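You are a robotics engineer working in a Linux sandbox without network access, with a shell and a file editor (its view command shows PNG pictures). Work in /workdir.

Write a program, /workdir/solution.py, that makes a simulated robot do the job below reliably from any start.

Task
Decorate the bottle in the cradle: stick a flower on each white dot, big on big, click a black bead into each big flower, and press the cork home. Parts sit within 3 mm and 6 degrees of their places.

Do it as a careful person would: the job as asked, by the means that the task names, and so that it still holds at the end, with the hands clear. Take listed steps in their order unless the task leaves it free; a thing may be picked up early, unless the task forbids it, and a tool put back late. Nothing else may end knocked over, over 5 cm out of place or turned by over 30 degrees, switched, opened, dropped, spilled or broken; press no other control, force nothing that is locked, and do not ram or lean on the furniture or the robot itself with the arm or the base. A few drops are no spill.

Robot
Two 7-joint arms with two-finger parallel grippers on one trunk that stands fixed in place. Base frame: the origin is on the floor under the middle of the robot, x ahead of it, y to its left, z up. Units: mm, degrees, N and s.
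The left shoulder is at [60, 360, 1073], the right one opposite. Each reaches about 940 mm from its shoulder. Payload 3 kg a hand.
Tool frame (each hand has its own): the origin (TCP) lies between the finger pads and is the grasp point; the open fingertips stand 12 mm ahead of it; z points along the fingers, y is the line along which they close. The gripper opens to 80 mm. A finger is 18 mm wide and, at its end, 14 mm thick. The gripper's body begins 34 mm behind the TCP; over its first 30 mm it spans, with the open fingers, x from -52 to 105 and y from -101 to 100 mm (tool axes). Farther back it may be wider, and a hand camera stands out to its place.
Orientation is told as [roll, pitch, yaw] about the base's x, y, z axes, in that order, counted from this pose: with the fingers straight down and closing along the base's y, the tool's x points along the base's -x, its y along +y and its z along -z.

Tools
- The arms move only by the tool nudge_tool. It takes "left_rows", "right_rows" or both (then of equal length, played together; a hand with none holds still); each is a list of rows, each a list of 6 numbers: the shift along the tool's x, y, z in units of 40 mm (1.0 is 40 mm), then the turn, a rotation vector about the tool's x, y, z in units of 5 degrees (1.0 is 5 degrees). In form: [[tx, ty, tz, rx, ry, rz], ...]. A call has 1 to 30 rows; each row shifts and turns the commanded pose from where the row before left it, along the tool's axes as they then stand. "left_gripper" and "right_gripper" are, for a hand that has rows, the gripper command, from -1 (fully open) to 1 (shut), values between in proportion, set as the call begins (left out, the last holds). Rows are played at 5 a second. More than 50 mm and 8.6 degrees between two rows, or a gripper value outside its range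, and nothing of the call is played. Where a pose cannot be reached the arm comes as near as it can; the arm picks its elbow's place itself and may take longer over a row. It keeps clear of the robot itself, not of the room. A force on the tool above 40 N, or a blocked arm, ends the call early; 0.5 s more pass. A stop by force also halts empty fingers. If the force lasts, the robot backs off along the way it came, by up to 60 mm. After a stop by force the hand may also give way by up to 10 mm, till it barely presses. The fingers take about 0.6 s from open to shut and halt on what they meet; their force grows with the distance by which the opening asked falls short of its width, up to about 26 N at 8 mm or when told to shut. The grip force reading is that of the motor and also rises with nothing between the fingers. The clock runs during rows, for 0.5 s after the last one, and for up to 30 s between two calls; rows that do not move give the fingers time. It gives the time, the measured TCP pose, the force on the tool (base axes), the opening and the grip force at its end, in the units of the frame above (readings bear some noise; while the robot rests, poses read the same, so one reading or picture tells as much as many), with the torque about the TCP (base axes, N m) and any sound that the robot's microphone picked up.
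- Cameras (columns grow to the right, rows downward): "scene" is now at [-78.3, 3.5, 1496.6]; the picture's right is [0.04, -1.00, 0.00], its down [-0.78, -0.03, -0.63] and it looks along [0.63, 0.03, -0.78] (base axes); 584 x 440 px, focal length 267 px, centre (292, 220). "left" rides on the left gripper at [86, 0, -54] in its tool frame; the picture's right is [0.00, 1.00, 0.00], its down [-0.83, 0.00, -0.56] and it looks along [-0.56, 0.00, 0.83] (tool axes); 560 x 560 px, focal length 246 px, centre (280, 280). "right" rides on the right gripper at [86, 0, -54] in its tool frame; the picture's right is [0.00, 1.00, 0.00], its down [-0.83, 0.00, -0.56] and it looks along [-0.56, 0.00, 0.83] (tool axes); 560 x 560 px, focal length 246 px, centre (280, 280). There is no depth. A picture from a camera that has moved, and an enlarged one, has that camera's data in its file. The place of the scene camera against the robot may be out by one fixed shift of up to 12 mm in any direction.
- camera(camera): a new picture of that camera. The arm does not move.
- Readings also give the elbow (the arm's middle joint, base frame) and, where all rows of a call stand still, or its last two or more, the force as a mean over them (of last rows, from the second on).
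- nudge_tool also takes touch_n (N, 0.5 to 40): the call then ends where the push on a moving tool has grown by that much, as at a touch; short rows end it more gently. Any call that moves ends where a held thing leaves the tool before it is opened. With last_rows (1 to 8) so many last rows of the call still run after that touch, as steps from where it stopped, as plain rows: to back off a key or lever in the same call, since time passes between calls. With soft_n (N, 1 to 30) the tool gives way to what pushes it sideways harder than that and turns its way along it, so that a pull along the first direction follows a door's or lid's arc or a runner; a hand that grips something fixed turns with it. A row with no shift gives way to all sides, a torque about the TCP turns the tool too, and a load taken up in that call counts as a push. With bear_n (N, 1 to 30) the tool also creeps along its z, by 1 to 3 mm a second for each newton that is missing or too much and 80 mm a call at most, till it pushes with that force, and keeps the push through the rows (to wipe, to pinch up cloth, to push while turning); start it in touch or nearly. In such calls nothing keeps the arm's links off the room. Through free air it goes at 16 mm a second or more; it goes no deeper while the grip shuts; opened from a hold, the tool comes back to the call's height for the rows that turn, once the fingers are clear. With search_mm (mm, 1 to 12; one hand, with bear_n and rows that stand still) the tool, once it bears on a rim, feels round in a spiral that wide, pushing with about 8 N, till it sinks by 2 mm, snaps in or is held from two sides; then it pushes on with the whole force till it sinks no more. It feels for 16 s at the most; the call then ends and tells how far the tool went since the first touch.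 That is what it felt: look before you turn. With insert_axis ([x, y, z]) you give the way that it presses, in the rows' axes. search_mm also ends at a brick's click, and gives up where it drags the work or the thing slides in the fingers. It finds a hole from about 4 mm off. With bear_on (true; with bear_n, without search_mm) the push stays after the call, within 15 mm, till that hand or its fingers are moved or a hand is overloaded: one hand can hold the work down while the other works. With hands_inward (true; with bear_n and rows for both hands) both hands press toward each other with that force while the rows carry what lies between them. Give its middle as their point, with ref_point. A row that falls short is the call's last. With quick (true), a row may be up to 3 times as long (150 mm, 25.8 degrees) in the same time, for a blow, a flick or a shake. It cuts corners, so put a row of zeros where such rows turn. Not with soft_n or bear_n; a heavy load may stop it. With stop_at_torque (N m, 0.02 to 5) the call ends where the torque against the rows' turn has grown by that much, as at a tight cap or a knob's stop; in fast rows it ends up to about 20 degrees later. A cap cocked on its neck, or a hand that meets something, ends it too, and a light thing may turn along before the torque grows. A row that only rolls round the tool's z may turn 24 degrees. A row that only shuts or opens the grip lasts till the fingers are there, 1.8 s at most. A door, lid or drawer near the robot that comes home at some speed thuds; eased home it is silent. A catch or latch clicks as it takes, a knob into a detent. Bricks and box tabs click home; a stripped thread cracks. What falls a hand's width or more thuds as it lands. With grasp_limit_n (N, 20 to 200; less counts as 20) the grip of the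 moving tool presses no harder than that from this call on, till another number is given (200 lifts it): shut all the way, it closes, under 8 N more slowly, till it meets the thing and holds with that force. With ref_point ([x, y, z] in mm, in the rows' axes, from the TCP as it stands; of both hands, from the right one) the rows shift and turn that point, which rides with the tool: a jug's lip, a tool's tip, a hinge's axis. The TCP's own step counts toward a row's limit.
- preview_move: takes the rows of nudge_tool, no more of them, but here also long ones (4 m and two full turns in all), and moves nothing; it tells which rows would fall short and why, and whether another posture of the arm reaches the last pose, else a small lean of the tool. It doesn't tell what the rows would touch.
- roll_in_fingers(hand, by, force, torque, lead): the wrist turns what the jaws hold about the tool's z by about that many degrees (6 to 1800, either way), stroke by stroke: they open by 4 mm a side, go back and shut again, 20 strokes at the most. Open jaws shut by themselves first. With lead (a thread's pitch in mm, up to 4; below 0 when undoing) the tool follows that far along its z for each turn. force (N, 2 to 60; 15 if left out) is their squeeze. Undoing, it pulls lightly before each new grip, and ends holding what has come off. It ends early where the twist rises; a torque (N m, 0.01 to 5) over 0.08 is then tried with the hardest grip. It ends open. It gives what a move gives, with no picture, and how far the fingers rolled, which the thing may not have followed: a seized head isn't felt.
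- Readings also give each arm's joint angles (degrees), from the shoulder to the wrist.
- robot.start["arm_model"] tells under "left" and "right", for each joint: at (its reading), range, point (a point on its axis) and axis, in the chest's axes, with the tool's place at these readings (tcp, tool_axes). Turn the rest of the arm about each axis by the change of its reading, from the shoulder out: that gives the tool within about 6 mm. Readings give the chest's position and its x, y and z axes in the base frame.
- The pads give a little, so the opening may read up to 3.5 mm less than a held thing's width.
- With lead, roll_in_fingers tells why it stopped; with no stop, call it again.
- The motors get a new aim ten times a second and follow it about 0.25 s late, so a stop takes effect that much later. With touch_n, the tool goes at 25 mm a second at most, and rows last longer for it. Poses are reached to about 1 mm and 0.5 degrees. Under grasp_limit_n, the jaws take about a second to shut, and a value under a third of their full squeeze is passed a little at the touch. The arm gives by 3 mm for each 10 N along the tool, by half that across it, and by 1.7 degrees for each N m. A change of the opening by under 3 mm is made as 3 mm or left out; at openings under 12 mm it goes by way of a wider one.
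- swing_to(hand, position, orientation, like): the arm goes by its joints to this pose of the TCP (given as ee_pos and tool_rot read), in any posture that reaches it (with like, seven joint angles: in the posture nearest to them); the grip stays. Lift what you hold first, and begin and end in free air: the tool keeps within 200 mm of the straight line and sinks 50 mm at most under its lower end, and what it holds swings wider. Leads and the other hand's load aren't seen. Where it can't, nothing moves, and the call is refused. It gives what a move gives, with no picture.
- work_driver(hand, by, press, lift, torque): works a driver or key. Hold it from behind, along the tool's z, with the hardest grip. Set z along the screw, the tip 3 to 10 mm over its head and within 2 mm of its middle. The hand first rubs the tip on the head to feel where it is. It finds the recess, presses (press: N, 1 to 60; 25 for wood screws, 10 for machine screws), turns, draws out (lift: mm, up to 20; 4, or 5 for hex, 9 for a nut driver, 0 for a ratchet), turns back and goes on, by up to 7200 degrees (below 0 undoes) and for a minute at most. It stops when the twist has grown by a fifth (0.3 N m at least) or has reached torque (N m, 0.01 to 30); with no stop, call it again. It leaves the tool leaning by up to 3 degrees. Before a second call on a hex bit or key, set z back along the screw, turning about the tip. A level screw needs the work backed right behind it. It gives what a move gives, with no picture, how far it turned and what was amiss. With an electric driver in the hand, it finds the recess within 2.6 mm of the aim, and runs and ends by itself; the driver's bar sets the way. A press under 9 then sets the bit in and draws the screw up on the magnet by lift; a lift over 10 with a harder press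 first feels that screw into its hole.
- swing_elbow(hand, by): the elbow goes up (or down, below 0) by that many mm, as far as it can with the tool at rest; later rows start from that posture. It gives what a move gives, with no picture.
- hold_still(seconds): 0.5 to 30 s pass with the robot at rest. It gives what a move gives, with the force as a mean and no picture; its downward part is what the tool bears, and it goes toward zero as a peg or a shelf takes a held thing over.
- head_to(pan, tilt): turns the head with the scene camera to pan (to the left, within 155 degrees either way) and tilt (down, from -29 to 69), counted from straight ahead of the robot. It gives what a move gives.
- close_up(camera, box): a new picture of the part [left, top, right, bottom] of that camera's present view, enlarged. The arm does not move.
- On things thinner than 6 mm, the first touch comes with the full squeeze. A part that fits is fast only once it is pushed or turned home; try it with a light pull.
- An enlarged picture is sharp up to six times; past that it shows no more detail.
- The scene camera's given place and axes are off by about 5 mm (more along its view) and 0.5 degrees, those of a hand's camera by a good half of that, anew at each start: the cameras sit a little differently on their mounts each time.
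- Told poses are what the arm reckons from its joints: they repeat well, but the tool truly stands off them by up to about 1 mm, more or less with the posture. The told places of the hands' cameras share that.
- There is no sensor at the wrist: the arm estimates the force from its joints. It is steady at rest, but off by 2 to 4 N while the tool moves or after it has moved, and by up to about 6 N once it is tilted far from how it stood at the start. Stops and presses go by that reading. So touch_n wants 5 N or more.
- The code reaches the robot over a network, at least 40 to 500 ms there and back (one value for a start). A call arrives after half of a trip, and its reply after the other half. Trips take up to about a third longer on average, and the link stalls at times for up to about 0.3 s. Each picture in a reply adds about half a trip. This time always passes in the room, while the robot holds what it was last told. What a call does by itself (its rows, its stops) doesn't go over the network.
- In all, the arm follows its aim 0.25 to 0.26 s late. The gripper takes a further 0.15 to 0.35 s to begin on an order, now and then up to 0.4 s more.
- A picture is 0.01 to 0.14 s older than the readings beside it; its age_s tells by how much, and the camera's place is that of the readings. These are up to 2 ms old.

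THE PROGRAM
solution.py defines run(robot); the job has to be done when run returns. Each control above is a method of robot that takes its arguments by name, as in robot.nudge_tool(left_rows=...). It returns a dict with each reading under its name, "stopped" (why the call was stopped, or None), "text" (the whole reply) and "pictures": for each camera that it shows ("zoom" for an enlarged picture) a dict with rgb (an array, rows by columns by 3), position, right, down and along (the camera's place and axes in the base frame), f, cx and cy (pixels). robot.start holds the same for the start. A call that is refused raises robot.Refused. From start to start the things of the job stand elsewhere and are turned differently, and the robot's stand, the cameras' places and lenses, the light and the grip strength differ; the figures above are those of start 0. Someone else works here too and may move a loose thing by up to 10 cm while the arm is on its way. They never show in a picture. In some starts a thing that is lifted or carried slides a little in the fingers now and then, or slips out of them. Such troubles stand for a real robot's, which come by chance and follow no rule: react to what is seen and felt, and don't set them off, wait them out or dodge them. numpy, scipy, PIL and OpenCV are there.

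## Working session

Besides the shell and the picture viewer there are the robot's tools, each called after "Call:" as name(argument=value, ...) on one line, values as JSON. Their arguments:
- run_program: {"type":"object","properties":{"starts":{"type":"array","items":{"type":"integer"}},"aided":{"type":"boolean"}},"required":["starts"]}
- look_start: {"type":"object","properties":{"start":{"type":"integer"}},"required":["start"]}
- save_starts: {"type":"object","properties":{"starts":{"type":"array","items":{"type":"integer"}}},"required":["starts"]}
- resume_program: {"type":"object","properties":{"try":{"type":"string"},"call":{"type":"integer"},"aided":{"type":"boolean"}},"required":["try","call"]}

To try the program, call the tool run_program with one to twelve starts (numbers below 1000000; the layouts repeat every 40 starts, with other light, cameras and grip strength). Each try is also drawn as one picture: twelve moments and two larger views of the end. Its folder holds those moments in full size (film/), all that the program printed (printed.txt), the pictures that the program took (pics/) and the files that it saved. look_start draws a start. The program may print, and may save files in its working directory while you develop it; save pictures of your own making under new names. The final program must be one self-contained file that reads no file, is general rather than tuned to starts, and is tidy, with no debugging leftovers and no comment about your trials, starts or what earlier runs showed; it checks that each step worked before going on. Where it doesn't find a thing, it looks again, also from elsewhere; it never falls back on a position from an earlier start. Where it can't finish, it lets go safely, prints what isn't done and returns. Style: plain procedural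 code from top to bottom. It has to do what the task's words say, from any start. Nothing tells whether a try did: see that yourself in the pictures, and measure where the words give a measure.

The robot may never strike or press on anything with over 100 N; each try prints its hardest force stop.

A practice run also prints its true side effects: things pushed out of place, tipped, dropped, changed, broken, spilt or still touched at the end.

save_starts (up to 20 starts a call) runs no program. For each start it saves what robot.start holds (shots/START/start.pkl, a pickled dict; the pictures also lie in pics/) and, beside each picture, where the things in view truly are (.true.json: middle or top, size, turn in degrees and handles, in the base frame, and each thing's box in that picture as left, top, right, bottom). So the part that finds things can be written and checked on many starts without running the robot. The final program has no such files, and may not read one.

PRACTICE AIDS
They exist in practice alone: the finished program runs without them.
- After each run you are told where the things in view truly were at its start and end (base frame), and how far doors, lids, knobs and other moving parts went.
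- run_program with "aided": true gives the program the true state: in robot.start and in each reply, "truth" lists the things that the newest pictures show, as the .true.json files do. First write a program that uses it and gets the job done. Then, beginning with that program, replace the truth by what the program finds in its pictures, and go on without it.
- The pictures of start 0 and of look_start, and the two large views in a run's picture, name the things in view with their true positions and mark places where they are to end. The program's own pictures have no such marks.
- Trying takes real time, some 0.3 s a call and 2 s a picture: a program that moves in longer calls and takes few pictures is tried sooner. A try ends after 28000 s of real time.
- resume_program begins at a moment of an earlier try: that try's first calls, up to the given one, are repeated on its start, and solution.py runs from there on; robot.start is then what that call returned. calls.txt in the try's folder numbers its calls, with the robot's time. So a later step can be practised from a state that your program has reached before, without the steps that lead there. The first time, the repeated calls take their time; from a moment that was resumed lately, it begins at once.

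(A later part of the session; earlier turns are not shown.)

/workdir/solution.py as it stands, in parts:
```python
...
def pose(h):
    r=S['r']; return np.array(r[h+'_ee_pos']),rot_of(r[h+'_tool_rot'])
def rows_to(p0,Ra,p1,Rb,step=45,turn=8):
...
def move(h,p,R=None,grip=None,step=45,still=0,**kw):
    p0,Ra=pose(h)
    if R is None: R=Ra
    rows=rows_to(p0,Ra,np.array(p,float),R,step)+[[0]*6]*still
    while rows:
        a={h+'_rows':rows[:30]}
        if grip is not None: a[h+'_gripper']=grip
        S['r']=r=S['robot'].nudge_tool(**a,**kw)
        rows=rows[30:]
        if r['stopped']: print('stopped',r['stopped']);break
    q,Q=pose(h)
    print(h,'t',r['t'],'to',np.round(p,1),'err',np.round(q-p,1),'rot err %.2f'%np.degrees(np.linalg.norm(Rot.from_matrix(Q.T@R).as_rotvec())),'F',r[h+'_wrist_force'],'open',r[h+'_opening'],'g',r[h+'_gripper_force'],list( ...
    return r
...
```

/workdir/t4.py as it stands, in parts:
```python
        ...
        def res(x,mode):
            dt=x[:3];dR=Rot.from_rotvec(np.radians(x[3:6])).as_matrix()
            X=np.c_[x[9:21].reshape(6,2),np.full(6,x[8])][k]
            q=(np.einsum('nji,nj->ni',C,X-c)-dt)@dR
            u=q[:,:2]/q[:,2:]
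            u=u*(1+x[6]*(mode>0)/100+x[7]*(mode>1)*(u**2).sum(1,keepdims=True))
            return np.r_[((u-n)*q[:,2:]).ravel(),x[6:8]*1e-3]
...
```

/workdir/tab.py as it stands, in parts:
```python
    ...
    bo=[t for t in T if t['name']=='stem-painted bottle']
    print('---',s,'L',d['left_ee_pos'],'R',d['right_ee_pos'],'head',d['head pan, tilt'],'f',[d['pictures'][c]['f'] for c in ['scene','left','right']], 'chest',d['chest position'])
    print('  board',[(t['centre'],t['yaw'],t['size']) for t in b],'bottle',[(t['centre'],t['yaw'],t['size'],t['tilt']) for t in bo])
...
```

```bash
cd /workdir; mkdir -p src; cat > src/a_head.py <<'E'
"""Decorate the bottle in the cradle: flowers on the dots, beads in the big flowers, cork home.

Units are mm, degrees, N and s. A tool pose is [x, y, z, roll, pitch, yaw] in the base frame,
with the yaw counted on past half a turn, as the wrist winds up. The bench frame has its origin
in the middle of the bottle, u from the neck to the bottom, v to the back of the table, z up.
"""
import cv2
import numpy as np
from scipy.optimize import least_squares
from scipy.spatial.transform import Rotation

HANDS = ("left", "right")
UP = np.array([0.0, 0.0, 1.0])
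STILL = [0.0] * 6
FINGERS_DOWN = np.diag([-1.0, 1.0, -1.0])
PARKED = {"left": [330, 480, 1130, 0, 0, 0], "right": [330, -480, 1130, 0, 0, 0]}

# The hand, in the tool frame.
CAMERA_PLACE = np.array([86.0, 0.0, -54.0])
CAMERA_SIGHT = np.array([-0.562, 0.0, 0.827])
PAD_NOTCHES = np.array([[8.75, 0.0, 3.4], [0.0, 0.0, -5.35]])
PAD_HALF_WIDTH = 9.0
FINGERTIP = 12.0

# The work, in the bench frame. An obstacle is a column: u from, u to, v from, v to, top.
BOTTLE_TOP = 22.0
BOARD_TOP = -22.0
TABLE_TOP = -31.0
TABLE = [-2000, 2000, -2000, 2000, TABLE_TOP]
BOARD = [-272, 328, -150, 90, BOARD_TOP]
SHEET = [155, 305, -105, 45, BOARD_TOP + 1.5]
CORK_REST = [-236, -203, -16, 25, -17]
NECK = [-102, -55, -21, 21, 19]
BOTTLE = [[-55, 103, -52, 52, 15], [-46, 99, -45, 45, BOTTLE_TOP], NECK]
CRADLE = [[-18, 82, -65, 65, -6], [103, 118, -40, 40, 2]]
RACK = [-242, -112, -120, -90, -14]
CLUTTER = [[100, 460, 140, 900, 135], [-400, 900, 225, 900, 45], [-345, -95, 285, 900, 280],
           [570, 900, 90, 900, 100], [-900, -380, 120, 900, 230]]
FIXTURES = [TABLE, BOARD, SHEET, CORK_REST, RACK] + BOTTLE + CRADLE + CLUTTER

state = {}


class Trouble(Exception):
    """A step did not work out."""


E
cat > src/b_motion.py <<'E'
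# ---------------------------------------------------------------- geometry

def unit(vector):
    return vector / np.linalg.norm(vector, axis=-1, keepdims=True)


def turn(rotation_vector):
    """Rotation matrix of a rotation vector in degrees."""
    return Rotation.from_rotvec(rotation_vector, degrees=True).as_matrix()


def angle_between(a, b):
    return np.degrees(np.arccos(np.clip(unit(a) @ unit(b), -1, 1)))


def axes_of(poses):
    """Tool axes, as columns, of one pose or of a list of poses."""
    angles = np.asarray(poses, float)[..., 3:]
    return Rotation.from_euler("xyz", angles, degrees=True).as_matrix() @ FINGERS_DOWN


def pose_with(point, in_tool, roll, pitch, yaw):
    """The pose with these angles that brings a point of the tool frame to a point in the room."""
    pose = np.array([0, 0, 0, roll, pitch, yaw], float)
    pose[:3] = point - axes_of(pose) @ in_tool
    return pose


def shifted(pose, shift):
    return np.asarray(pose, float) + np.r_[shift, 0, 0, 0]


def to_bench(points):
    return (points - state["bench"]["centre"]) @ state["bench"]["axes"]


def from_bench(points):
    return np.asarray(points, float) @ state["bench"]["axes"].T + state["bench"]["centre"]


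def path_through(poses, step, swing):
    """Poses along straight legs, at most `step` mm and `swing` degrees apart."""
    path = [np.asarray(poses[0], float)]
    for goal in poses[1:]:
        leg = goal - path[-1]
        count = np.ceil(max(np.linalg.norm(leg[:3]) / step, np.linalg.norm(leg[3:]) / swing))
        path += list(np.linspace(path[-1], goal, int(count) + 1)[1:])
    return np.array(path)


# ---------------------------------------------------------------- reach and clearance

def arm_chain(hand, joints):
    """Joint points, joint axes, TCP and tool axes for rows of joint angles."""
    start = state["robot"].start
    model = start["arm_model"][hand]
    axes = np.tile(np.array(start["chest axes"]).T, (len(joints), 1, 1))
    origin = np.tile(start["chest position"], (len(joints), 1))
    points, lines = [], []
    for k, (point, axis) in enumerate(zip(model["point"], model["axis"])):
        points.append(axes @ point + origin)
        lines.append(axes @ axis)
        axes = axes @ turn(np.outer(joints[:, k] - model["at"][k], axis))
        origin = points[-1] - axes @ point
    tool_axes = Rotation.from_matrix(np.array(model["tool_axes"]).T).as_matrix()
    return np.stack(points, 1), np.stack(lines, 1), axes @ model["tcp"] + origin, axes @ tool_axes


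def strain(hand, poses):
    """How awkward each pose is for the arm: near 0 when easy, infinite when out of reach."""
    start = state["robot"].start
    model = start["arm_model"][hand]
    low, high = np.array(model["range"]).T
    low[3] = 38
    middle, half = (low + high) / 2, (high - low) / 2
    first = np.r_[start[hand + "_ee_pos"], start[hand + "_tool_rot"]]
    joints = np.tile(model["at"], (len(poses), 1))
    for share in np.r_[np.linspace(0.05, 1, 20), np.ones(12)]:
        aim = first + share * (poses - first)
        points, lines, tcp, axes = arm_chain(hand, joints)
        twist = Rotation.from_matrix(axes_of(aim) @ axes.transpose(0, 2, 1)).as_rotvec()
        error = np.c_[(aim[:, :3] - tcp) / 300, twist]
        slopes = np.concatenate([np.cross(lines, tcp[:, None] - points) / 300, lines], 2)
        inverse = slopes @ np.linalg.inv(slopes.transpose(0, 2, 1) @ slopes + 1e-3 * np.eye(6))
        relax = -0.25 * ((joints - middle) / half) ** 9
        error_left = error - np.einsum("njk,nj->nk", slopes, relax)
        change = np.degrees(relax + np.einsum("njk,nk->nj", inverse, error_left))
        joints = np.clip(joints + np.clip(change, -25, 25), low, high)
    slack = np.minimum(joints - low, high - joints).min(1)
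    wrist = to_bench(points[:, 4])[:, None]
    fine = (np.abs(error).max(1) < 0.01) & (slack > 6) & (gap_to(wrist, FIXTURES)[:, 0] > 70)
    return np.where(fine, 12 / slack.clip(1), np.inf)


def block(xs, ys, zs, radius):
    """Balls (x, y, z, radius) on a grid."""
    return np.stack(np.meshgrid(xs, ys, zs, [radius]), -1).reshape(-1, 4)


def hand_balls(opening):
    """The hand as balls in the tool frame. Those of the fingertips are points."""
    sides = np.array([[-1], [1]])
    tips = (sides * (opening / 2 + np.array([0, 7, 14]))).ravel()
    roots = (sides * (opening / 2 + np.array([8, 21]))).ravel()
    across = np.linspace(-96, 96, 17)
    return np.vstack([
        block(np.linspace(-1, 1, 5) * PAD_HALF_WIDTH, tips, [FINGERTIP, 4, -4], 0),
        block([-6, 6], roots, [-20, -29], 6),
        block([-13, 0, 13], across, [-41], 9),
        block([-22, 22], across, [-56, -74, -92], 11),
        block([-47, -35], [-14, 0, 14], [-53, -69, -85], 10),
        block([95], [0], [-68], 23),
        block([50, 70], [0], [-80], 16),
        block([0], [0], [-135, -175, -215], 56),
        block([50], [50], [-135], 35)])


def gap_to(points, columns):
    """Distance from points of the bench frame to the nearest column, below 0 inside one."""
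    nearest = np.full(points.shape[:-1], np.inf)
    u, v, z = points[..., 0], points[..., 1], points[..., 2]
    for u0, u1, v0, v1, top in columns:
        gaps = np.stack([np.maximum(u0 - u, u - u1), np.maximum(v0 - v, v - v1), z - top])
        distance = np.linalg.norm(gaps.clip(0), axis=0) + gaps.max(0).clip(max=0)
        nearest = np.minimum(nearest, distance)
    return nearest


def clearance(poses, opening, columns):
    """The least gap between the hand and the columns, for each pose."""
    balls = hand_balls(opening)
    points = balls[:, :3] @ axes_of(poses).transpose(0, 2, 1) + np.asarray(poses)[:, None, :3]
    return (gap_to(to_bench(points), columns) - balls[:, 3]).min(1)


def obstacles(but=()):
    """The fixtures and a column for every known part, leaving out the parts named."""
    columns = list(FIXTURES)
    for part in state["parts"]:
        if not any(part is other for other in but):
            points = to_bench(points_of(part))
            low, high = points.min(0), points.max(0)
            columns.append([low[0], high[0], low[1], high[1], high[2]])
    return columns


# ---------------------------------------------------------------- moving

def note(reply, hand=None, yaw_near=0.0):
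    """Keep the readings of a reply."""
    for side in HANDS:
        arm = state[side]
        pose = np.r_[reply[side + "_ee_pos"], reply[side + "_tool_rot"]]
        near = yaw_near if side == hand else arm["pose"][5]
        pose[5] += 360 * round((near - pose[5]) / 360)
        arm["pose"] = pose
        arm["opening"] = reply[side + "_opening"]
        arm["force"] = np.array(reply[side + "_wrist_force"])


def rows_along(path):
    axes = axes_of(path)
    shifts = np.einsum("nji,nj->ni", axes[:-1], np.diff(path[:, :3], axis=0))
    turns = Rotation.from_matrix(axes[:-1].transpose(0, 2, 1) @ axes[1:]).as_rotvec(degrees=True)
    return np.c_[shifts / 40, turns / 5].tolist()


def play(hand, rows, yaw_near=None, opening=None, **options):
    """One call of nudge_tool. Tells why it stopped early, or None."""
    if opening is not None:
        options[hand + "_gripper"] = float(np.clip(1 - opening / 40, -1, 1))
    reply = state["robot"].nudge_tool(**{hand + "_rows": rows}, **options)
    note(reply, hand, state[hand]["pose"][5] if yaw_near is None else yaw_near)
    return reply["stopped"]


def go(hand, poses, step=40, **options):
    """Move through the poses along straight legs. Tells why it stopped early, or None."""
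    path = path_through([state[hand]["pose"]] + list(poses), step, 8)
    for first in range(0, len(path) - 1, 28):
        piece = path[first:first + 29]
        piece[0] = state[hand]["pose"] if first == 0 else piece[0]
        rest = [STILL] * 2 if first + 29 >= len(path) else []
        stopped = play(hand, rows_along(piece) + rest, piece[:, 5].mean(), **options)
        if stopped:
            return stopped
    return None


def set_opening(hand, opening):
    play(hand, [STILL] * 4, opening=opening)


def in_reach(hand, poses):
    """Ask the robot whether it can follow these legs from where it stands."""
    path = path_through([state[hand]["pose"]] + list(poses), 150, 25)
    if len(path) > 31:
        path = path_through([state[hand]["pose"]] + list(poses), 400, 60)
    try:
        reply = state["robot"].preview_move(**{hand + "_rows": rows_along(path)})
    except state["robot"].Refused:
        return False
    return "every row is in reach" in reply["text"]


def route(start, goal, opening, columns):
    """Legs from one pose to another, as low over the obstacles as is safe, or None."""
    ends = clearance(np.array([start, goal]), opening, columns).min()
    for level in (-100, 75, 105, 150, 210, 280):
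        legs = [shifted(pose, UP * max(0, from_bench(UP * level)[2] - pose[2]))
                for pose in (start, goal)]
        if clearance(path_through(legs, 12, 6), opening, columns).min() > 16:
            whole = path_through([start] + legs + [goal], 12, 6)
            if clearance(whole, opening, columns).min() > min(ends, 3) - 1:
                return legs + [goal]
    return None


def travel(hand, goal, opening=None, then=(), but=()):
    """Go to a pose over the obstacles, if it and the poses after it can be reached."""
    arm = state[hand]
    widest = max(arm["opening"], opening or 0)
    legs = route(arm["pose"], goal, widest, obstacles(but))
    if legs is None or not in_reach(hand, legs + list(then)):
        return False
    stopped = go(hand, legs, opening=opening)
    if stopped:
        raise Trouble(f"the {hand} arm was stopped on its way: {stopped}")
    if np.abs(goal - arm["pose"]).max() > 1.5:
        go(hand, [goal])
    return np.abs(goal - arm["pose"]).max() < 3


def effort(hand, poses):
    """A cost for the way from where the hand stands to each pose."""
    change = poses - state[hand]["pose"]
    return np.linalg.norm(change[:, :3], axis=1) / 600 + np.linalg.norm(change[:, 3:], axis=1) / 200


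def park(hand):
    """Take the hand up and back to its own side, out of the other one's way."""
    goal = np.array(PARKED[hand], float)
    for _ in range(3):
        pose = state[hand]["pose"]
        if np.abs(goal - pose).max() < 10:
            return
        raised = shifted(pose, UP * np.clip(980 - pose[2], 0, 120))
        inward = np.r_[450, pose[1], max(raised[2], 1050), 0, 0, pose[5] / 2]
        ways = [[raised, inward, goal], [raised, goal], [inward, goal], [goal]]
        way = next((way for way in ways if in_reach(hand, way)), ways[0])
        go(hand, way)
    if np.abs(goal - state[hand]["pose"]).max() > 10:
        raise Trouble(f"the {hand} arm did not get out of the way")


def make_room_for(hand):
    park(HANDS[1 - HANDS.index(hand)])


E
cat > src/c_vision.py <<'E'
# ---------------------------------------------------------------- pictures

def as_view(picture, camera):
    """A picture with the place and axes of its camera, corrected by the calibration."""
    axes = np.array([picture["right"], picture["down"], picture["along"]]).T
    view = {"rgb": picture["rgb"], "f": picture["f"], "mid": np.r_[picture["cx"], picture["cy"]],
            "eye": np.array(picture["position"]), "axes": axes, "camera": camera}
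    if camera in HANDS:
        view["pose"] = state[camera]["pose"]
        view = remounted(view, state[camera]["mount"])
    return view


def remounted(view, mount):
    """The view after a shift and a turn of its camera on the mount, and a shift in the room."""
    eye = view["eye"] + view["axes"] @ mount[:3] + mount[6:]
    return dict(view, eye=eye, axes=view["axes"] @ turn(mount[3:6]))


def pixels_of(view, points):
    seen = (points - view["eye"]) @ view["axes"]
    return view["mid"] + view["f"] * seen[..., :2] / seen[..., 2:]


def rays_of(view, pixels):
    flat = (np.asarray(pixels, float) - view["mid"]) / view["f"]
    return np.concatenate([flat, np.ones_like(flat[..., :1])], -1) @ view["axes"].T


def on_level(view, pixels, height):
    """Where the pixels lie on a level plane."""
    rays = rays_of(view, pixels)
    return view["eye"] + rays * (height - view["eye"][2]) / rays[..., 2:]


def scale_at(view, point):
    """Pixels for each mm at a point."""
    return view["f"] / ((point - view["eye"]) @ view["axes"][:, 2])


def picture(camera):
    return as_view(state["robot"].camera(camera=camera)["pictures"][camera], camera)


def enlarged(camera, middle, half, size=(560, 560)):
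    """An enlarged picture of a square about a pixel."""
    half = int(np.clip(half, size[0] / 12 + 1, min(size) / 2))
    left, top = np.clip(np.round(middle).astype(int) - half, 0, np.array(size) - 2 * half).tolist()
    reply = state["robot"].close_up(camera=camera, box=[left, top, left + 2 * half, top + 2 * half])
    return as_view(reply["pictures"]["zoom"], camera)


def close_up(hand, point, radius):
    """An enlarged picture, from the hand's camera, of what lies within a radius of a point."""
    arm = state[hand]
    tool = axes_of(arm["pose"])
    axes = np.c_[[0, 1, 0], np.cross(CAMERA_SIGHT, [0, 1, 0]), CAMERA_SIGHT]
    lens = state["robot"].start["pictures"][hand]
    view = remounted({"eye": arm["pose"][:3] + tool @ CAMERA_PLACE, "axes": tool @ axes,
                      "f": lens["f"], "mid": np.r_[lens["cx"], lens["cy"]]}, arm["mount"])
    return enlarged(hand, pixels_of(view, point), 1.1 * radius * scale_at(view, point))


def view_poses(hand, point, distance, pitches):
    """Poses from which the hand's camera faces a point, with a cost for each."""
    aim = CAMERA_PLACE + CAMERA_SIGHT * distance
    poses = np.array([pose_with(point, aim, 0, pitch, yaw)
                      for pitch in pitches for yaw in range(-240, 241, 20)])
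    poses = poses[clearance(poses, 80, obstacles()) > 20]
    if not len(poses):
        return poses, np.zeros(0)
    cost = strain(hand, poses) + effort(hand, poses)
    return poses[np.isfinite(cost)], cost[np.isfinite(cost)]


def travel_to_best(hand, poses, cost, opening=None):
    make_room_for(hand)
    return any(travel(hand, poses[k], opening) for k in np.argsort(cost)[:6])


def face(hand, point, distance, pitch=30):
    """Bring the hand's camera to face a point, from straight above where the arm allows."""
    poses, cost = view_poses(hand, point, distance, range(-30, 46, 15))
    return len(poses) > 0 and travel_to_best(hand, poses, cost + abs(poses[:, 4] - pitch) / 30, 80)


def smooth_colours(view, blur=1.0):
    """Red, green and blue of a picture, with the grain taken out."""
    return cv2.GaussianBlur(view["rgb"].astype(np.float32), (0, 0), blur).transpose(2, 0, 1)


def blobs(mask, least):
    """The connected patches of a mask, largest first, each as an array of pixels."""
    count, labels, stats, _ = cv2.connectedComponentsWithStats(mask.astype(np.uint8))
    order = [k for k in 1 + np.argsort(-stats[1:, 4]) if stats[k, 4] >= least]
    return [np.argwhere(labels == k)[:, ::-1] + 0.5 for k in order[:60]]


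def filled(view, pixels, grow=0):
    """A mask of the hull round these pixels, grown by so many pixels."""
    mask = np.zeros(view["rgb"].shape[:2], np.uint8)
    hull = cv2.convexHull(np.clip(pixels, -5000, 5000).astype(np.int32))
    cv2.fillConvexPoly(mask, hull, 1)
    if grow >= 1:
        cv2.polylines(mask, [hull], True, 1, int(2 * grow))
    return mask > 0


def sample(image, pixels):
    grid = (pixels - 0.5).astype(np.float32)
    return cv2.remap(image, grid[..., 0], grid[..., 1], cv2.INTER_LINEAR,
                     borderMode=cv2.BORDER_REPLICATE)


def find_circle(view, image, centre, radius, reach, axes=np.eye(3)):
    """The rim of a disc that is brighter than its surroundings, in the plane of two axes.

    Gives its centre, its radius and the share of the rim that was seen.
    """
    angles = np.linspace(0, 2 * np.pi, 60, endpoint=False)
    spokes = np.c_[np.cos(angles), np.sin(angles)]
    for reach in (reach, reach / 2, reach / 4):
        radii = np.linspace(radius - reach, radius + reach, 61)
        flat = spokes[:, None] * radii[:, None]
        shades = sample(image, pixels_of(view, centre + flat @ axes[:, :2].T))
        drops = cv2.GaussianBlur(-np.gradient(shades, axis=1), (0, 1), 2)
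        rim = flat[np.arange(len(flat)), drops.argmax(1)]
        fit = least_squares(lambda x: np.linalg.norm(rim - x[:2], axis=1) - x[2], [0, 0, radius],
                            loss="cauchy", f_scale=reach / 10)
        centre, radius = centre + axes[:, :2] @ fit.x[:2], fit.x[2]
    limit = 0.1 + 0.6 / scale_at(view, centre)
    return centre, radius, np.mean((np.abs(fit.fun) < limit) & (drops.max(1) > 0))


E
cat > src/d_shapes.py <<'E'
# ---------------------------------------------------------------- shapes

def revolved(profile, count=36):
    """Points round the z axis for a profile of (radius, z)."""
    angles = np.linspace(0, 2 * np.pi, count, endpoint=False)
    return np.array([[r * np.cos(a), r * np.sin(a), z] for r, z in profile for a in angles])


def flower_shape(spread, petal):
    """Five rounded petals of a radius, `spread` from the middle, the first one along x."""
    profile = [(petal - 2, -4.5), (petal - 0.6, -3.9), (petal, -2.5),
               (petal, 2.0), (petal - 0.7, 3.7), (petal - 2.2, 4.5)]
    one = revolved(profile, 20) + [spread, 0, 0]
    one = one[one[:, 0] >= spread]
    return np.vstack([one @ turn(UP * 72 * k).T for k in range(5)])


def bottle_shape():
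    """The flat bottle on its side, in the bench frame."""
    rings = [(-52, 22, 18), (-48, 34, 20), (-38, 46.5, 22), (-24, 51.5, 22), (94, 47.5, 22),
             (100, 45, 20), (102.5, 40, 16)]
    angles = np.linspace(0, 2 * np.pi, 40, endpoint=False)
    across, high = [np.sign(w) * np.abs(w) ** 0.5 for w in (np.cos(angles), np.sin(angles))]
    body = [np.c_[np.full(len(angles), u), across * v, high * z] for u, v, z in rings]
    neck = revolved([(13.5, -102), (15, -100), (17.5, -86)])[:, [2, 0, 1]]
    return np.vstack(body + [neck])


# A part has its origin in the middle of the band where it is gripped; it goes in along its -z.
SHAPES = {
    "big": flower_shape(8.5, 5.4),
    "small": flower_shape(5.5, 3.4),
    "bead": revolved([(1.4, -9.9), (2.35, -8.8), (2.35, -4), (6, -3.8), (6, 3.8), (4, 6.1)]),
    "cork": revolved([(8.5, -25.5), (10.5, -23), (10.5, -9.5), (15, -9.5), (16, -8.5), (16, 7.5),
                      (14, 9.5)]),
    "bottle": bottle_shape()}
COMPASS = np.array([[np.cos(a), np.sin(a)] for a in np.arange(48) * np.pi / 24])


def points_of(part):
    return SHAPES[part["kind"]] @ part["axes"].T + part["centre"]


def outline_of(view, pixels):
    """How far a patch of pixels reaches in each direction of the picture."""
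    hull = cv2.convexHull(pixels.astype(np.float32))[:, 0]
    return {"view": view, "reach": (hull @ COMPASS.T).max(0) + 0.3, "use": np.ones(len(COMPASS))}


def fit_shape(part, outlines, shift=(50, 50, 50), twist=(90, 90, 90), rest=None, soft=0.25):
    """Move a part till it fills its outlines.

    `shift` and `twist` tell how far it may be off along and about each axis of the room;
    `rest` is the height that its lowest point should have. The result has a "misfit" in mm.
    """
    def moved(x):
        return dict(part, centre=part["centre"] + x[:3], axes=turn(x[3:]) @ part["axes"])

    def misses(x):
        points = points_of(moved(x))
        return np.concatenate([
            line["use"] * ((pixels_of(line["view"], points) @ COMPASS.T).max(0) - line["reach"])
            / scale_at(line["view"], part["centre"]) for line in outlines])

    def residuals(x):
        errors = misses(x)
        lifted = [] if rest is None else [points_of(moved(x))[:, 2].min() - rest]
        return np.r_[errors / (1 + (errors / soft) ** 2) ** 0.25, x / np.r_[shift, twist], lifted]

    x = least_squares(residuals, np.full(6, 0.01), x_scale=[1, 1, 1, 5, 5, 5], max_nfev=30).x
    return dict(moved(x), misfit=np.abs(misses(x)).mean())


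E
cat > src/e_bottle.py <<'E'
# ---------------------------------------------------------------- the bottle and the cameras

def blue_patches(view, least):
    red, green, blue = smooth_colours(view)
    mask = (blue > 1.6 * red + 12) & (blue > 1.2 * green)
    return blobs(cv2.morphologyEx(mask.astype(np.uint8), cv2.MORPH_CLOSE, np.ones((3, 3))), least)


def white_patches(view, patch):
    """The white patches that lie within a blue one."""
    red, green, blue = smooth_colours(view)
    body = filled(view, patch)
    white = body & (red > 0.72 * blue) & (blue > 0.8 * red) & (red > 0.5 * np.median(blue[body]))
    return blobs(white, max(6, len(patch) / 400))


def dot_count(view, patch):
    """How many filled ellipses of white a blue patch has."""
    count = 0
    for spot in white_patches(view, patch):
        long, short = np.sqrt(np.linalg.eigvalsh(np.cov(spot.T)))[::-1]
        count += long < 3 * short and abs(len(spot) / (4 * np.pi * long * short) - 1) < 0.05
    return count


def fit_bottle(view, patch):
    """The level bottle that best fills a blue patch."""
    ray = rays_of(view, patch.mean(0))
    distance = view["f"] * np.sqrt(15000 / filled(view, patch).sum())
    guesses = [{"kind": "bottle", "centre": view["eye"] + ray * distance, "axes": turn(UP * yaw)}
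               for yaw in range(0, 360, 45)]
    fits = [fit_shape(guess, [outline_of(view, patch)], (500,) * 3, (0.01, 0.01, 500), soft=2)
            for guess in guesses]
    return min(fits, key=lambda fit: fit["misfit"])


def find_bottle():
    """Look round with the head for the blue bottle that has white dots."""
    robot = state["robot"]
    pan, tilt = robot.start["head pan, tilt"]
    for aim in [None, (pan - 20, tilt), (pan + 20, tilt), (0, 35), (0, 65), (-45, 50), (45, 50)]:
        if aim:
            robot.head_to(pan=aim[0], tilt=aim[1])
        scene = picture("scene")
        size = scene["rgb"].shape[1::-1]
        for patch in blue_patches(scene, 80)[:5]:
            view = enlarged("scene", patch.mean(0), 0.7 * np.ptp(patch, axis=0).max(), size)
            for body in blue_patches(view, 3000)[:2]:
                if dot_count(view, body) >= 3:
                    bottle = fit_bottle(view, body)
                    if bottle["misfit"] < 4:
                        return bottle
    raise Trouble("the bottle with the white dots was not found")


def dots_in(view, patch, height):
    """Centre and radius of each white dot that a view shows, on a level plane."""
    red = smooth_colours(view)[0]
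    dots = []
    for spot in white_patches(view, patch):
        points = on_level(view, spot, height)
        radius = np.sqrt(2 * points[:, :2].var(0).sum())
        if 4 < radius < 14:
            centre, radius, seen = find_circle(view, red, points.mean(0), radius, 2.5)
            if seen > 0.7:
                dots.append((centre, radius))
    return dots


def notch_pixels(view):
    """The two black notches between the shut finger pads, or None."""
    shade = cv2.GaussianBlur(np.log(view["rgb"].mean(2) + 6), (0, 0), 3)
    pits = np.minimum(*[cv2.morphologyEx(shade, cv2.MORPH_BLACKHAT, np.ones(size))
                        for size in ((1, 25), (25, 1))])
    spots = blobs(pits > max(0.2, 0.4 * pits.max()), 12)
    spots = [(spot.mean(0), sample(pits, spot.mean(0)[None, None])[0, 0]) for spot in spots]
    expected = pixels_of(view, view["pose"][:3] + PAD_NOTCHES @ axes_of(view["pose"]).T)
    apart = expected[1, 1] - expected[0, 1]
    pairs = [(depth_a * depth_b, np.array([a, b])) for a, depth_a in spots for b, depth_b in spots
             if abs(a[0] - b[0]) < 8 and 0.82 < (b[1] - a[1]) / apart < 1.25]
    return max(pairs, key=lambda pair: pair[0])[1] if pairs else None


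def calibration_views(hand):
    """Views of the bottle from well-spread sides, the last one with the fingers shut."""
    middle = from_bench([0, 0, BOTTLE_TOP])
    views = []
    for _ in range(4):
        poses, cost = view_poses(hand, middle, 230, (-10, 10, 30))
        if views and len(poses):
            before = Rotation.from_matrix(axes_of([view["pose"] for view in views]))
            apart = [(before.inv() * Rotation.from_matrix(axes)).magnitude().min()
                     for axes in axes_of(poses)]
            sights = np.array([view["axes"][:, 2] for view in views])
            aside = np.arccos((axes_of(poses) @ CAMERA_SIGHT @ sights.T).max(1).clip(-1, 1))
            cost = cost - 2 * np.minimum(apart, 1.1) - 3 * np.minimum(aside, 0.6)
        elif len(poses):
            cost = cost + abs(poses[:, 4] - 30) / 20
        if len(poses) and travel_to_best(hand, poses, cost, 80):
            views.append(close_up(hand, from_bench([0, 0, 0]), 125))
    return views


def calibrate(hand):
    """Find how the hand's camera truly sits, and with it the bottle and its dots."""
    arm = state[hand]
    arm["mount"] = np.zeros(9)
    views = calibration_views(hand)
    if len(views) < 2:
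        return False
    set_opening(hand, 0)
    shut = enlarged(hand, [280, 380], 55)
    notches = notch_pixels(shut)
    views = [view for view in views if blue_patches(view, 3000)]
    patches = [blue_patches(view, 3000)[0] for view in views]
    if len(views) < 2:
        return False
    offset = np.mean([view["pose"][:3] + axes_of(view["pose"]) @ CAMERA_PLACE - view["eye"]
                      for view in views + [shut]], 0)

    outlines = [outline_of(view, patch) for view, patch in zip(views, patches)]
    level = (0.01, 0.01, 90)
    bottle = fit_shape(state["bench"], outlines, twist=level, soft=1)
    height = bottle["centre"][2] + BOTTLE_TOP
    dots, sightings = [], []
    for view, patch in zip(views, patches):
        for centre, radius in dots_in(view, patch, height):
            near = [k for k, dot in enumerate(dots) if np.linalg.norm(dot[0] - centre) < 16]
            if not near:
                dots.append((centre, radius))
            sightings.append((view, pixels_of(view, centre), near[0] if near else len(dots) - 1))

    def residuals(x):
        mount = np.r_[x[:6], offset]
        centres = np.c_[x[7:].reshape(-1, 2), np.full(len(dots), x[6])]
        errors = [(pixels_of(remounted(view, mount), centres[k]) - pixel) / scale_at(view, centres[k])
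                  for view, pixel, k in sightings]
        if notches is not None:
            marks = shut["pose"][:3] + PAD_NOTCHES @ axes_of(shut["pose"]).T
            errors += list(3 * (pixels_of(remounted(shut, mount), marks) - notches)
                           / scale_at(shut, marks[0]))
        return np.r_[np.ravel(errors), x[:3] / 30, x[3:6]]

    if len(sightings) < 8:
        return False
    x = np.r_[np.zeros(6), height, np.ravel([dot[0][:2] for dot in dots])]
    x = least_squares(residuals, x, loss="soft_l1", f_scale=0.5).x
    if np.median(np.abs(residuals(x))) > 0.6:
        return False
    arm["mount"] = np.r_[x[:6], offset]
    outlines = [dict(line, view=remounted(line["view"], arm["mount"])) for line in outlines]
    bottle["centre"][2] = x[6] - BOTTLE_TOP
    arm["bench"] = fit_shape(bottle, outlines, (50, 50, 0.01), level, soft=1)
    arm["dots"] = [{"centre": np.r_[x[7 + 2 * k:9 + 2 * k], x[6]], "radius": dot[1]}
                   for k, dot in enumerate(dots) if sum(s[2] == k for s in sightings) >= 2]
    state["bench"] = arm["bench"]
    print(hand, 'mount', arm["mount"].round(2), 'res %.2f' % np.median(np.abs(residuals(x))), 'n', len(sightings), notches is not None, 'bench', arm["bench"]["centre"].round(1), 'yaw %.2f' % np.degrees(np.arctan2(*arm["bench"]["axes"][1::-1, 0])), 'misfit %.2f' % arm["bench"]["misfit"])  # DEV
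    return True


E
cat > dev/ex7.py <<'E'
import pickle, time
LOG=[];TR=[]
def begin(robot):
    state.clear()
    state.update(robot=robot, parts=[])
    for hand in HANDS:
        state[hand] = {"pose": np.zeros(6), "mount": np.zeros(9)}
    note(robot.start)
def spy(robot):
    for name in ('camera','close_up'):
        def f(_g=getattr(robot,name),**k):
            r=_g(**k)
            for t in r.get('truth',[]):
                old=[o for o in TR if o['name']==t['name'] and np.linalg.norm(np.array(o['centre'])-t['centre'])<4]
                if old: old[0].update(t)
                else: TR.append(t)
            return r
        setattr(robot,name,f)
def run(robot):
    t0=time.time()
    begin(robot); spy(robot)
    for h in HANDS: park(h)
    state['bench']=b=find_bottle()
    print('scene',b['centre'].round(),np.degrees(np.arctan2(*b["axes"][1::-1, 0])).round(1),round(b['misfit'],2))
    names={'big resin flower':'big','small resin flower':'small','centre bead':'bead','bottle cork':'cork'}
    done=[]
    for h in HANDS:
        ok=calibrate(h)
        if not ok: print(h,'calibration failed'); continue
        for u in ((-190,-10) if h=='left' else (150,350)):
            P=from_bench([u,-45,BOARD_TOP])
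            if face(h,P,330):
                LOG.append(('survey',picture(h),None)); LOG.append(('surveyz',close_up(h,P,165),None))
            else: print('no view',u)
        for t in list(TR):
            if t['name'] in names and not any(t is d for d in done) and (h=='right' or to_bench(np.array(t['centre']))[0]<0):
                c=np.array(t['centre']); r=32 if names[t['name']]=='cork' else 22
                if not face(h,c,190): print('no view',t['name']); continue
                done.append(t)
                LOG.append(('top',close_up(h,c,r),dict(t)))
                if face(h,c,150,-5): LOG.append(('side',close_up(h,c,r),dict(t)))
    pickle.dump(dict(log=LOG,truth=TR,state={k:v for k,v in state.items() if k!='robot'}),open('survey.pkl','wb'))
    print('parts',len(done),'real',round(time.time()-t0))
E
cat src/[a-e]_*.py dev/ex7.py > solution.py
```

```text
(no output)
```

Call:
run_program(starts=[4,31], aided=true)

```text
start 4: the program ran to its end; ended at 100 s after 112 calls; force stops 0; side effects: none; picture: runs/013_start4/film.png
truly, at the start (base frame, mm): big resin flower middle [718.0, -107.0, 774.0], turned -85.0 degrees; big resin flower middle [900.0, -261.0, 764.0], turned -56.0 degrees; big resin flower middle [702.0, -224.0, 774.0], turned 49.0 degrees; small resin flower middle [583.0, -81.0, 773.0], turned -54.0 degrees; small resin flower middle [805.0, -63.0, 773.0], turned -108.0 degrees; small resin flower middle [617.0, -225.0, 764.0], turned 79.0 degrees; centre bead middle [509.0, 214.0, 775.0], turned 24.0 degrees; centre bead middle [652.0, -256.0, 766.0], turned 79.0 degrees; bottle cork middle [479.0, 163.0, 785.0], turned -135.0 degrees; stem-painted bottle middle [631.0, 5.0, 791.0], turned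 45.0 degrees; test card middle [608.0, 269.0, 760.0], turned -40.0 degrees; flower project board middle [629.0, -35.0, 776.0], turned -45.0 degrees; fan vanes middle [786.0, 403.0, 959.0], turned to 0.0 degrees (shut 0.0, open 180.0); banding wheel plate middle [856.0, 233.0, 809.0], turned to -0.0 degrees (shut 0.0, open 180.0); money plant middle [931.0, 3.0, 842.0], turned -45.0 degrees; banding wheel middle [856.0, 233.0, 777.0], turned -45.0 degrees
truly, at the end (base frame, mm): big resin flower middle [677.0, -162.0, 775.0], turned -135.0 degrees; big resin flower middle [900.0, -261.0, 764.0], turned -56.0 degrees; big resin flower middle [702.0, -224.0, 774.0], turned 49.0 degrees; small resin flower middle [583.0, -81.0, 773.0], turned -54.0 degrees; small resin flower middle [805.0, -63.0, 773.0], turned -108.0 degrees; small resin flower middle [617.0, -225.0, 764.0], turned 79.0 degrees; centre bead middle [345.0, 94.0, 775.0], turned -100.0 degrees; centre bead middle [513.0, 213.0, 775.0], turned -12.0 degrees; centre bead middle [652.0, -256.0, 766.0], turned 79.0 degrees; bottle cork middle [479.0, 163.0, 785.0], turned -135.0 degrees; flower project board middle [629.0, -35.0, 776.0], turned -45.0 degrees; stem-painted bottle middle [631.0, 5.0, 791.0], turned 45.0 degrees; rubber stamp middle [467.0, 608.0, 856.0], turned -35.0 degrees; plant jar middle [911.0, 3.0, 804.0], turned -45.0 degrees; ink pad lid middle [384.0, 695.0, 835.0], turned to -0.0 degrees (shut 0.0, open 150.0); money plant middle [931.0, 3.0, 842.0], turned -45.0 degrees
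truly, parts that move: fan vanes turns from 0 (shut) to 180 (open) degrees: 0 at the start, 0 to 0 on the way, 0 at the end; banding wheel plate turns from 0 (shut) to 180 (open) degrees: -0 at the start, -0 to -0 on the way, -0 at the end; ink pad lid turns from 0 (shut) to 150 (open) degrees: -0 at the start, -0 to -0 on the way, -0 at the end; fan speed dial turns from 0 (shut) to 120 (open) degrees: 0 at the start, 0 to 0 on the way, 0 at the end
scene [641.  10. 783.] -45.2 0.52
left mount [-0.13  0.49  1.41  0.05  0.07 -0.02  0.16  0.29  0.07] res 0.05 n 17 True bench [630.6   5.6 790.8] yaw -45.09 misfit 0.62
right mount [-4.28 -1.21 -0.47  0.37  0.13  0.08 -0.72 -0.27  1.53] res 0.09 n 18 True bench [630.4   5.8 790.3] yaw -45.08 misfit 0.72
parts 10 real 79

start 31: the program ran to its end; ended at 102 s after 120 calls; force stops 0; side effects: none; picture: runs/013_start31/film.png
truly, at the start (base frame, mm): big resin flower middle [749.0, -48.0, 773.0], turned 169.0 degrees; big resin flower middle [837.0, -316.0, 764.0], turned -56.0 degrees; big resin flower middle [695.0, -259.0, 771.0], turned 81.0 degrees; small resin flower middle [848.0, -88.0, 774.0], turned 148.0 degrees; small resin flower middle [706.0, 115.0, 773.0], turned -33.0 degrees; small resin flower middle [685.0, 41.0, 764.0], turned 177.0 degrees; centre bead middle [686.0, 188.0, 766.0], turned 73.0 degrees; centre bead middle [767.0, 44.0, 775.0], turned 123.0 degrees; centre bead middle [793.0, 337.0, 766.0], turned 85.0 degrees; bottle cork middle [854.0, 276.0, 785.0], turned -180.0 degrees; stem-painted bottle middle [850.0, 57.0, 791.0], turned 0.0 degrees; flower project board middle [820.0, 30.0, 776.0], turned -90.0 degrees
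truly, at the end (base frame, mm): big resin flower middle [749.0, -48.0, 773.0], turned 169.0 degrees; big resin flower middle [837.0, -316.0, 764.0], turned -56.0 degrees; big resin flower middle [695.0, -259.0, 771.0], turned 81.0 degrees; small resin flower middle [848.0, -88.0, 774.0], turned 148.0 degrees; small resin flower middle [706.0, 115.0, 773.0], turned -33.0 degrees; small resin flower middle [685.0, 41.0, 764.0], turned 177.0 degrees; centre bead middle [686.0, 188.0, 766.0], turned 73.0 degrees; centre bead middle [767.0, 44.0, 775.0], turned 123.0 degrees; centre bead middle [793.0, 337.0, 766.0], turned 85.0 degrees; bottle cork middle [854.0, 276.0, 785.0], turned -180.0 degrees; flower project board middle [820.0, 30.0, 776.0], turned -90.0 degrees; stem-painted bottle middle [850.0, 57.0, 791.0], turned 0.0 degrees; money plant middle [1061.0, -156.0, 842.0], turned -90.0 degrees; plant jar middle [1046.0, -143.0, 804.0], turned -90.0 degrees; test card middle [1020.0, 260.0, 760.0], turned -85.0 degrees; banding wheel plate middle [1170.0, 60.0, 809.0], turned to -0.0 degrees (shut 0.0, open 180.0)
truly, parts that move: banding wheel plate turns from 0 (shut) to 180 (open) degrees: -0 at the start, -0 to -0 on the way, -0 at the end; fan speed dial turns from 0 (shut) to 120 (open) degrees: 0 at the start, 0 to 0 on the way, 0 at the end
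scene [856.  72. 784.] -90.7 0.73
left mount [-2.56 -2.39  6.73  0.15  0.12  0.05  0.46  0.25  0.09] res 0.09 n 18 True bench [850.1  57.6 791.2] yaw -89.98 misfit 0.91
right mount [-2.54 -2.49  0.3  -0.05  0.11 -0.09 -0.7  -0.16  1.14] res 0.10 n 24 True bench [849.8  55.4 797.5] yaw -90.44 misfit 2.60
parts 10 real 80
```

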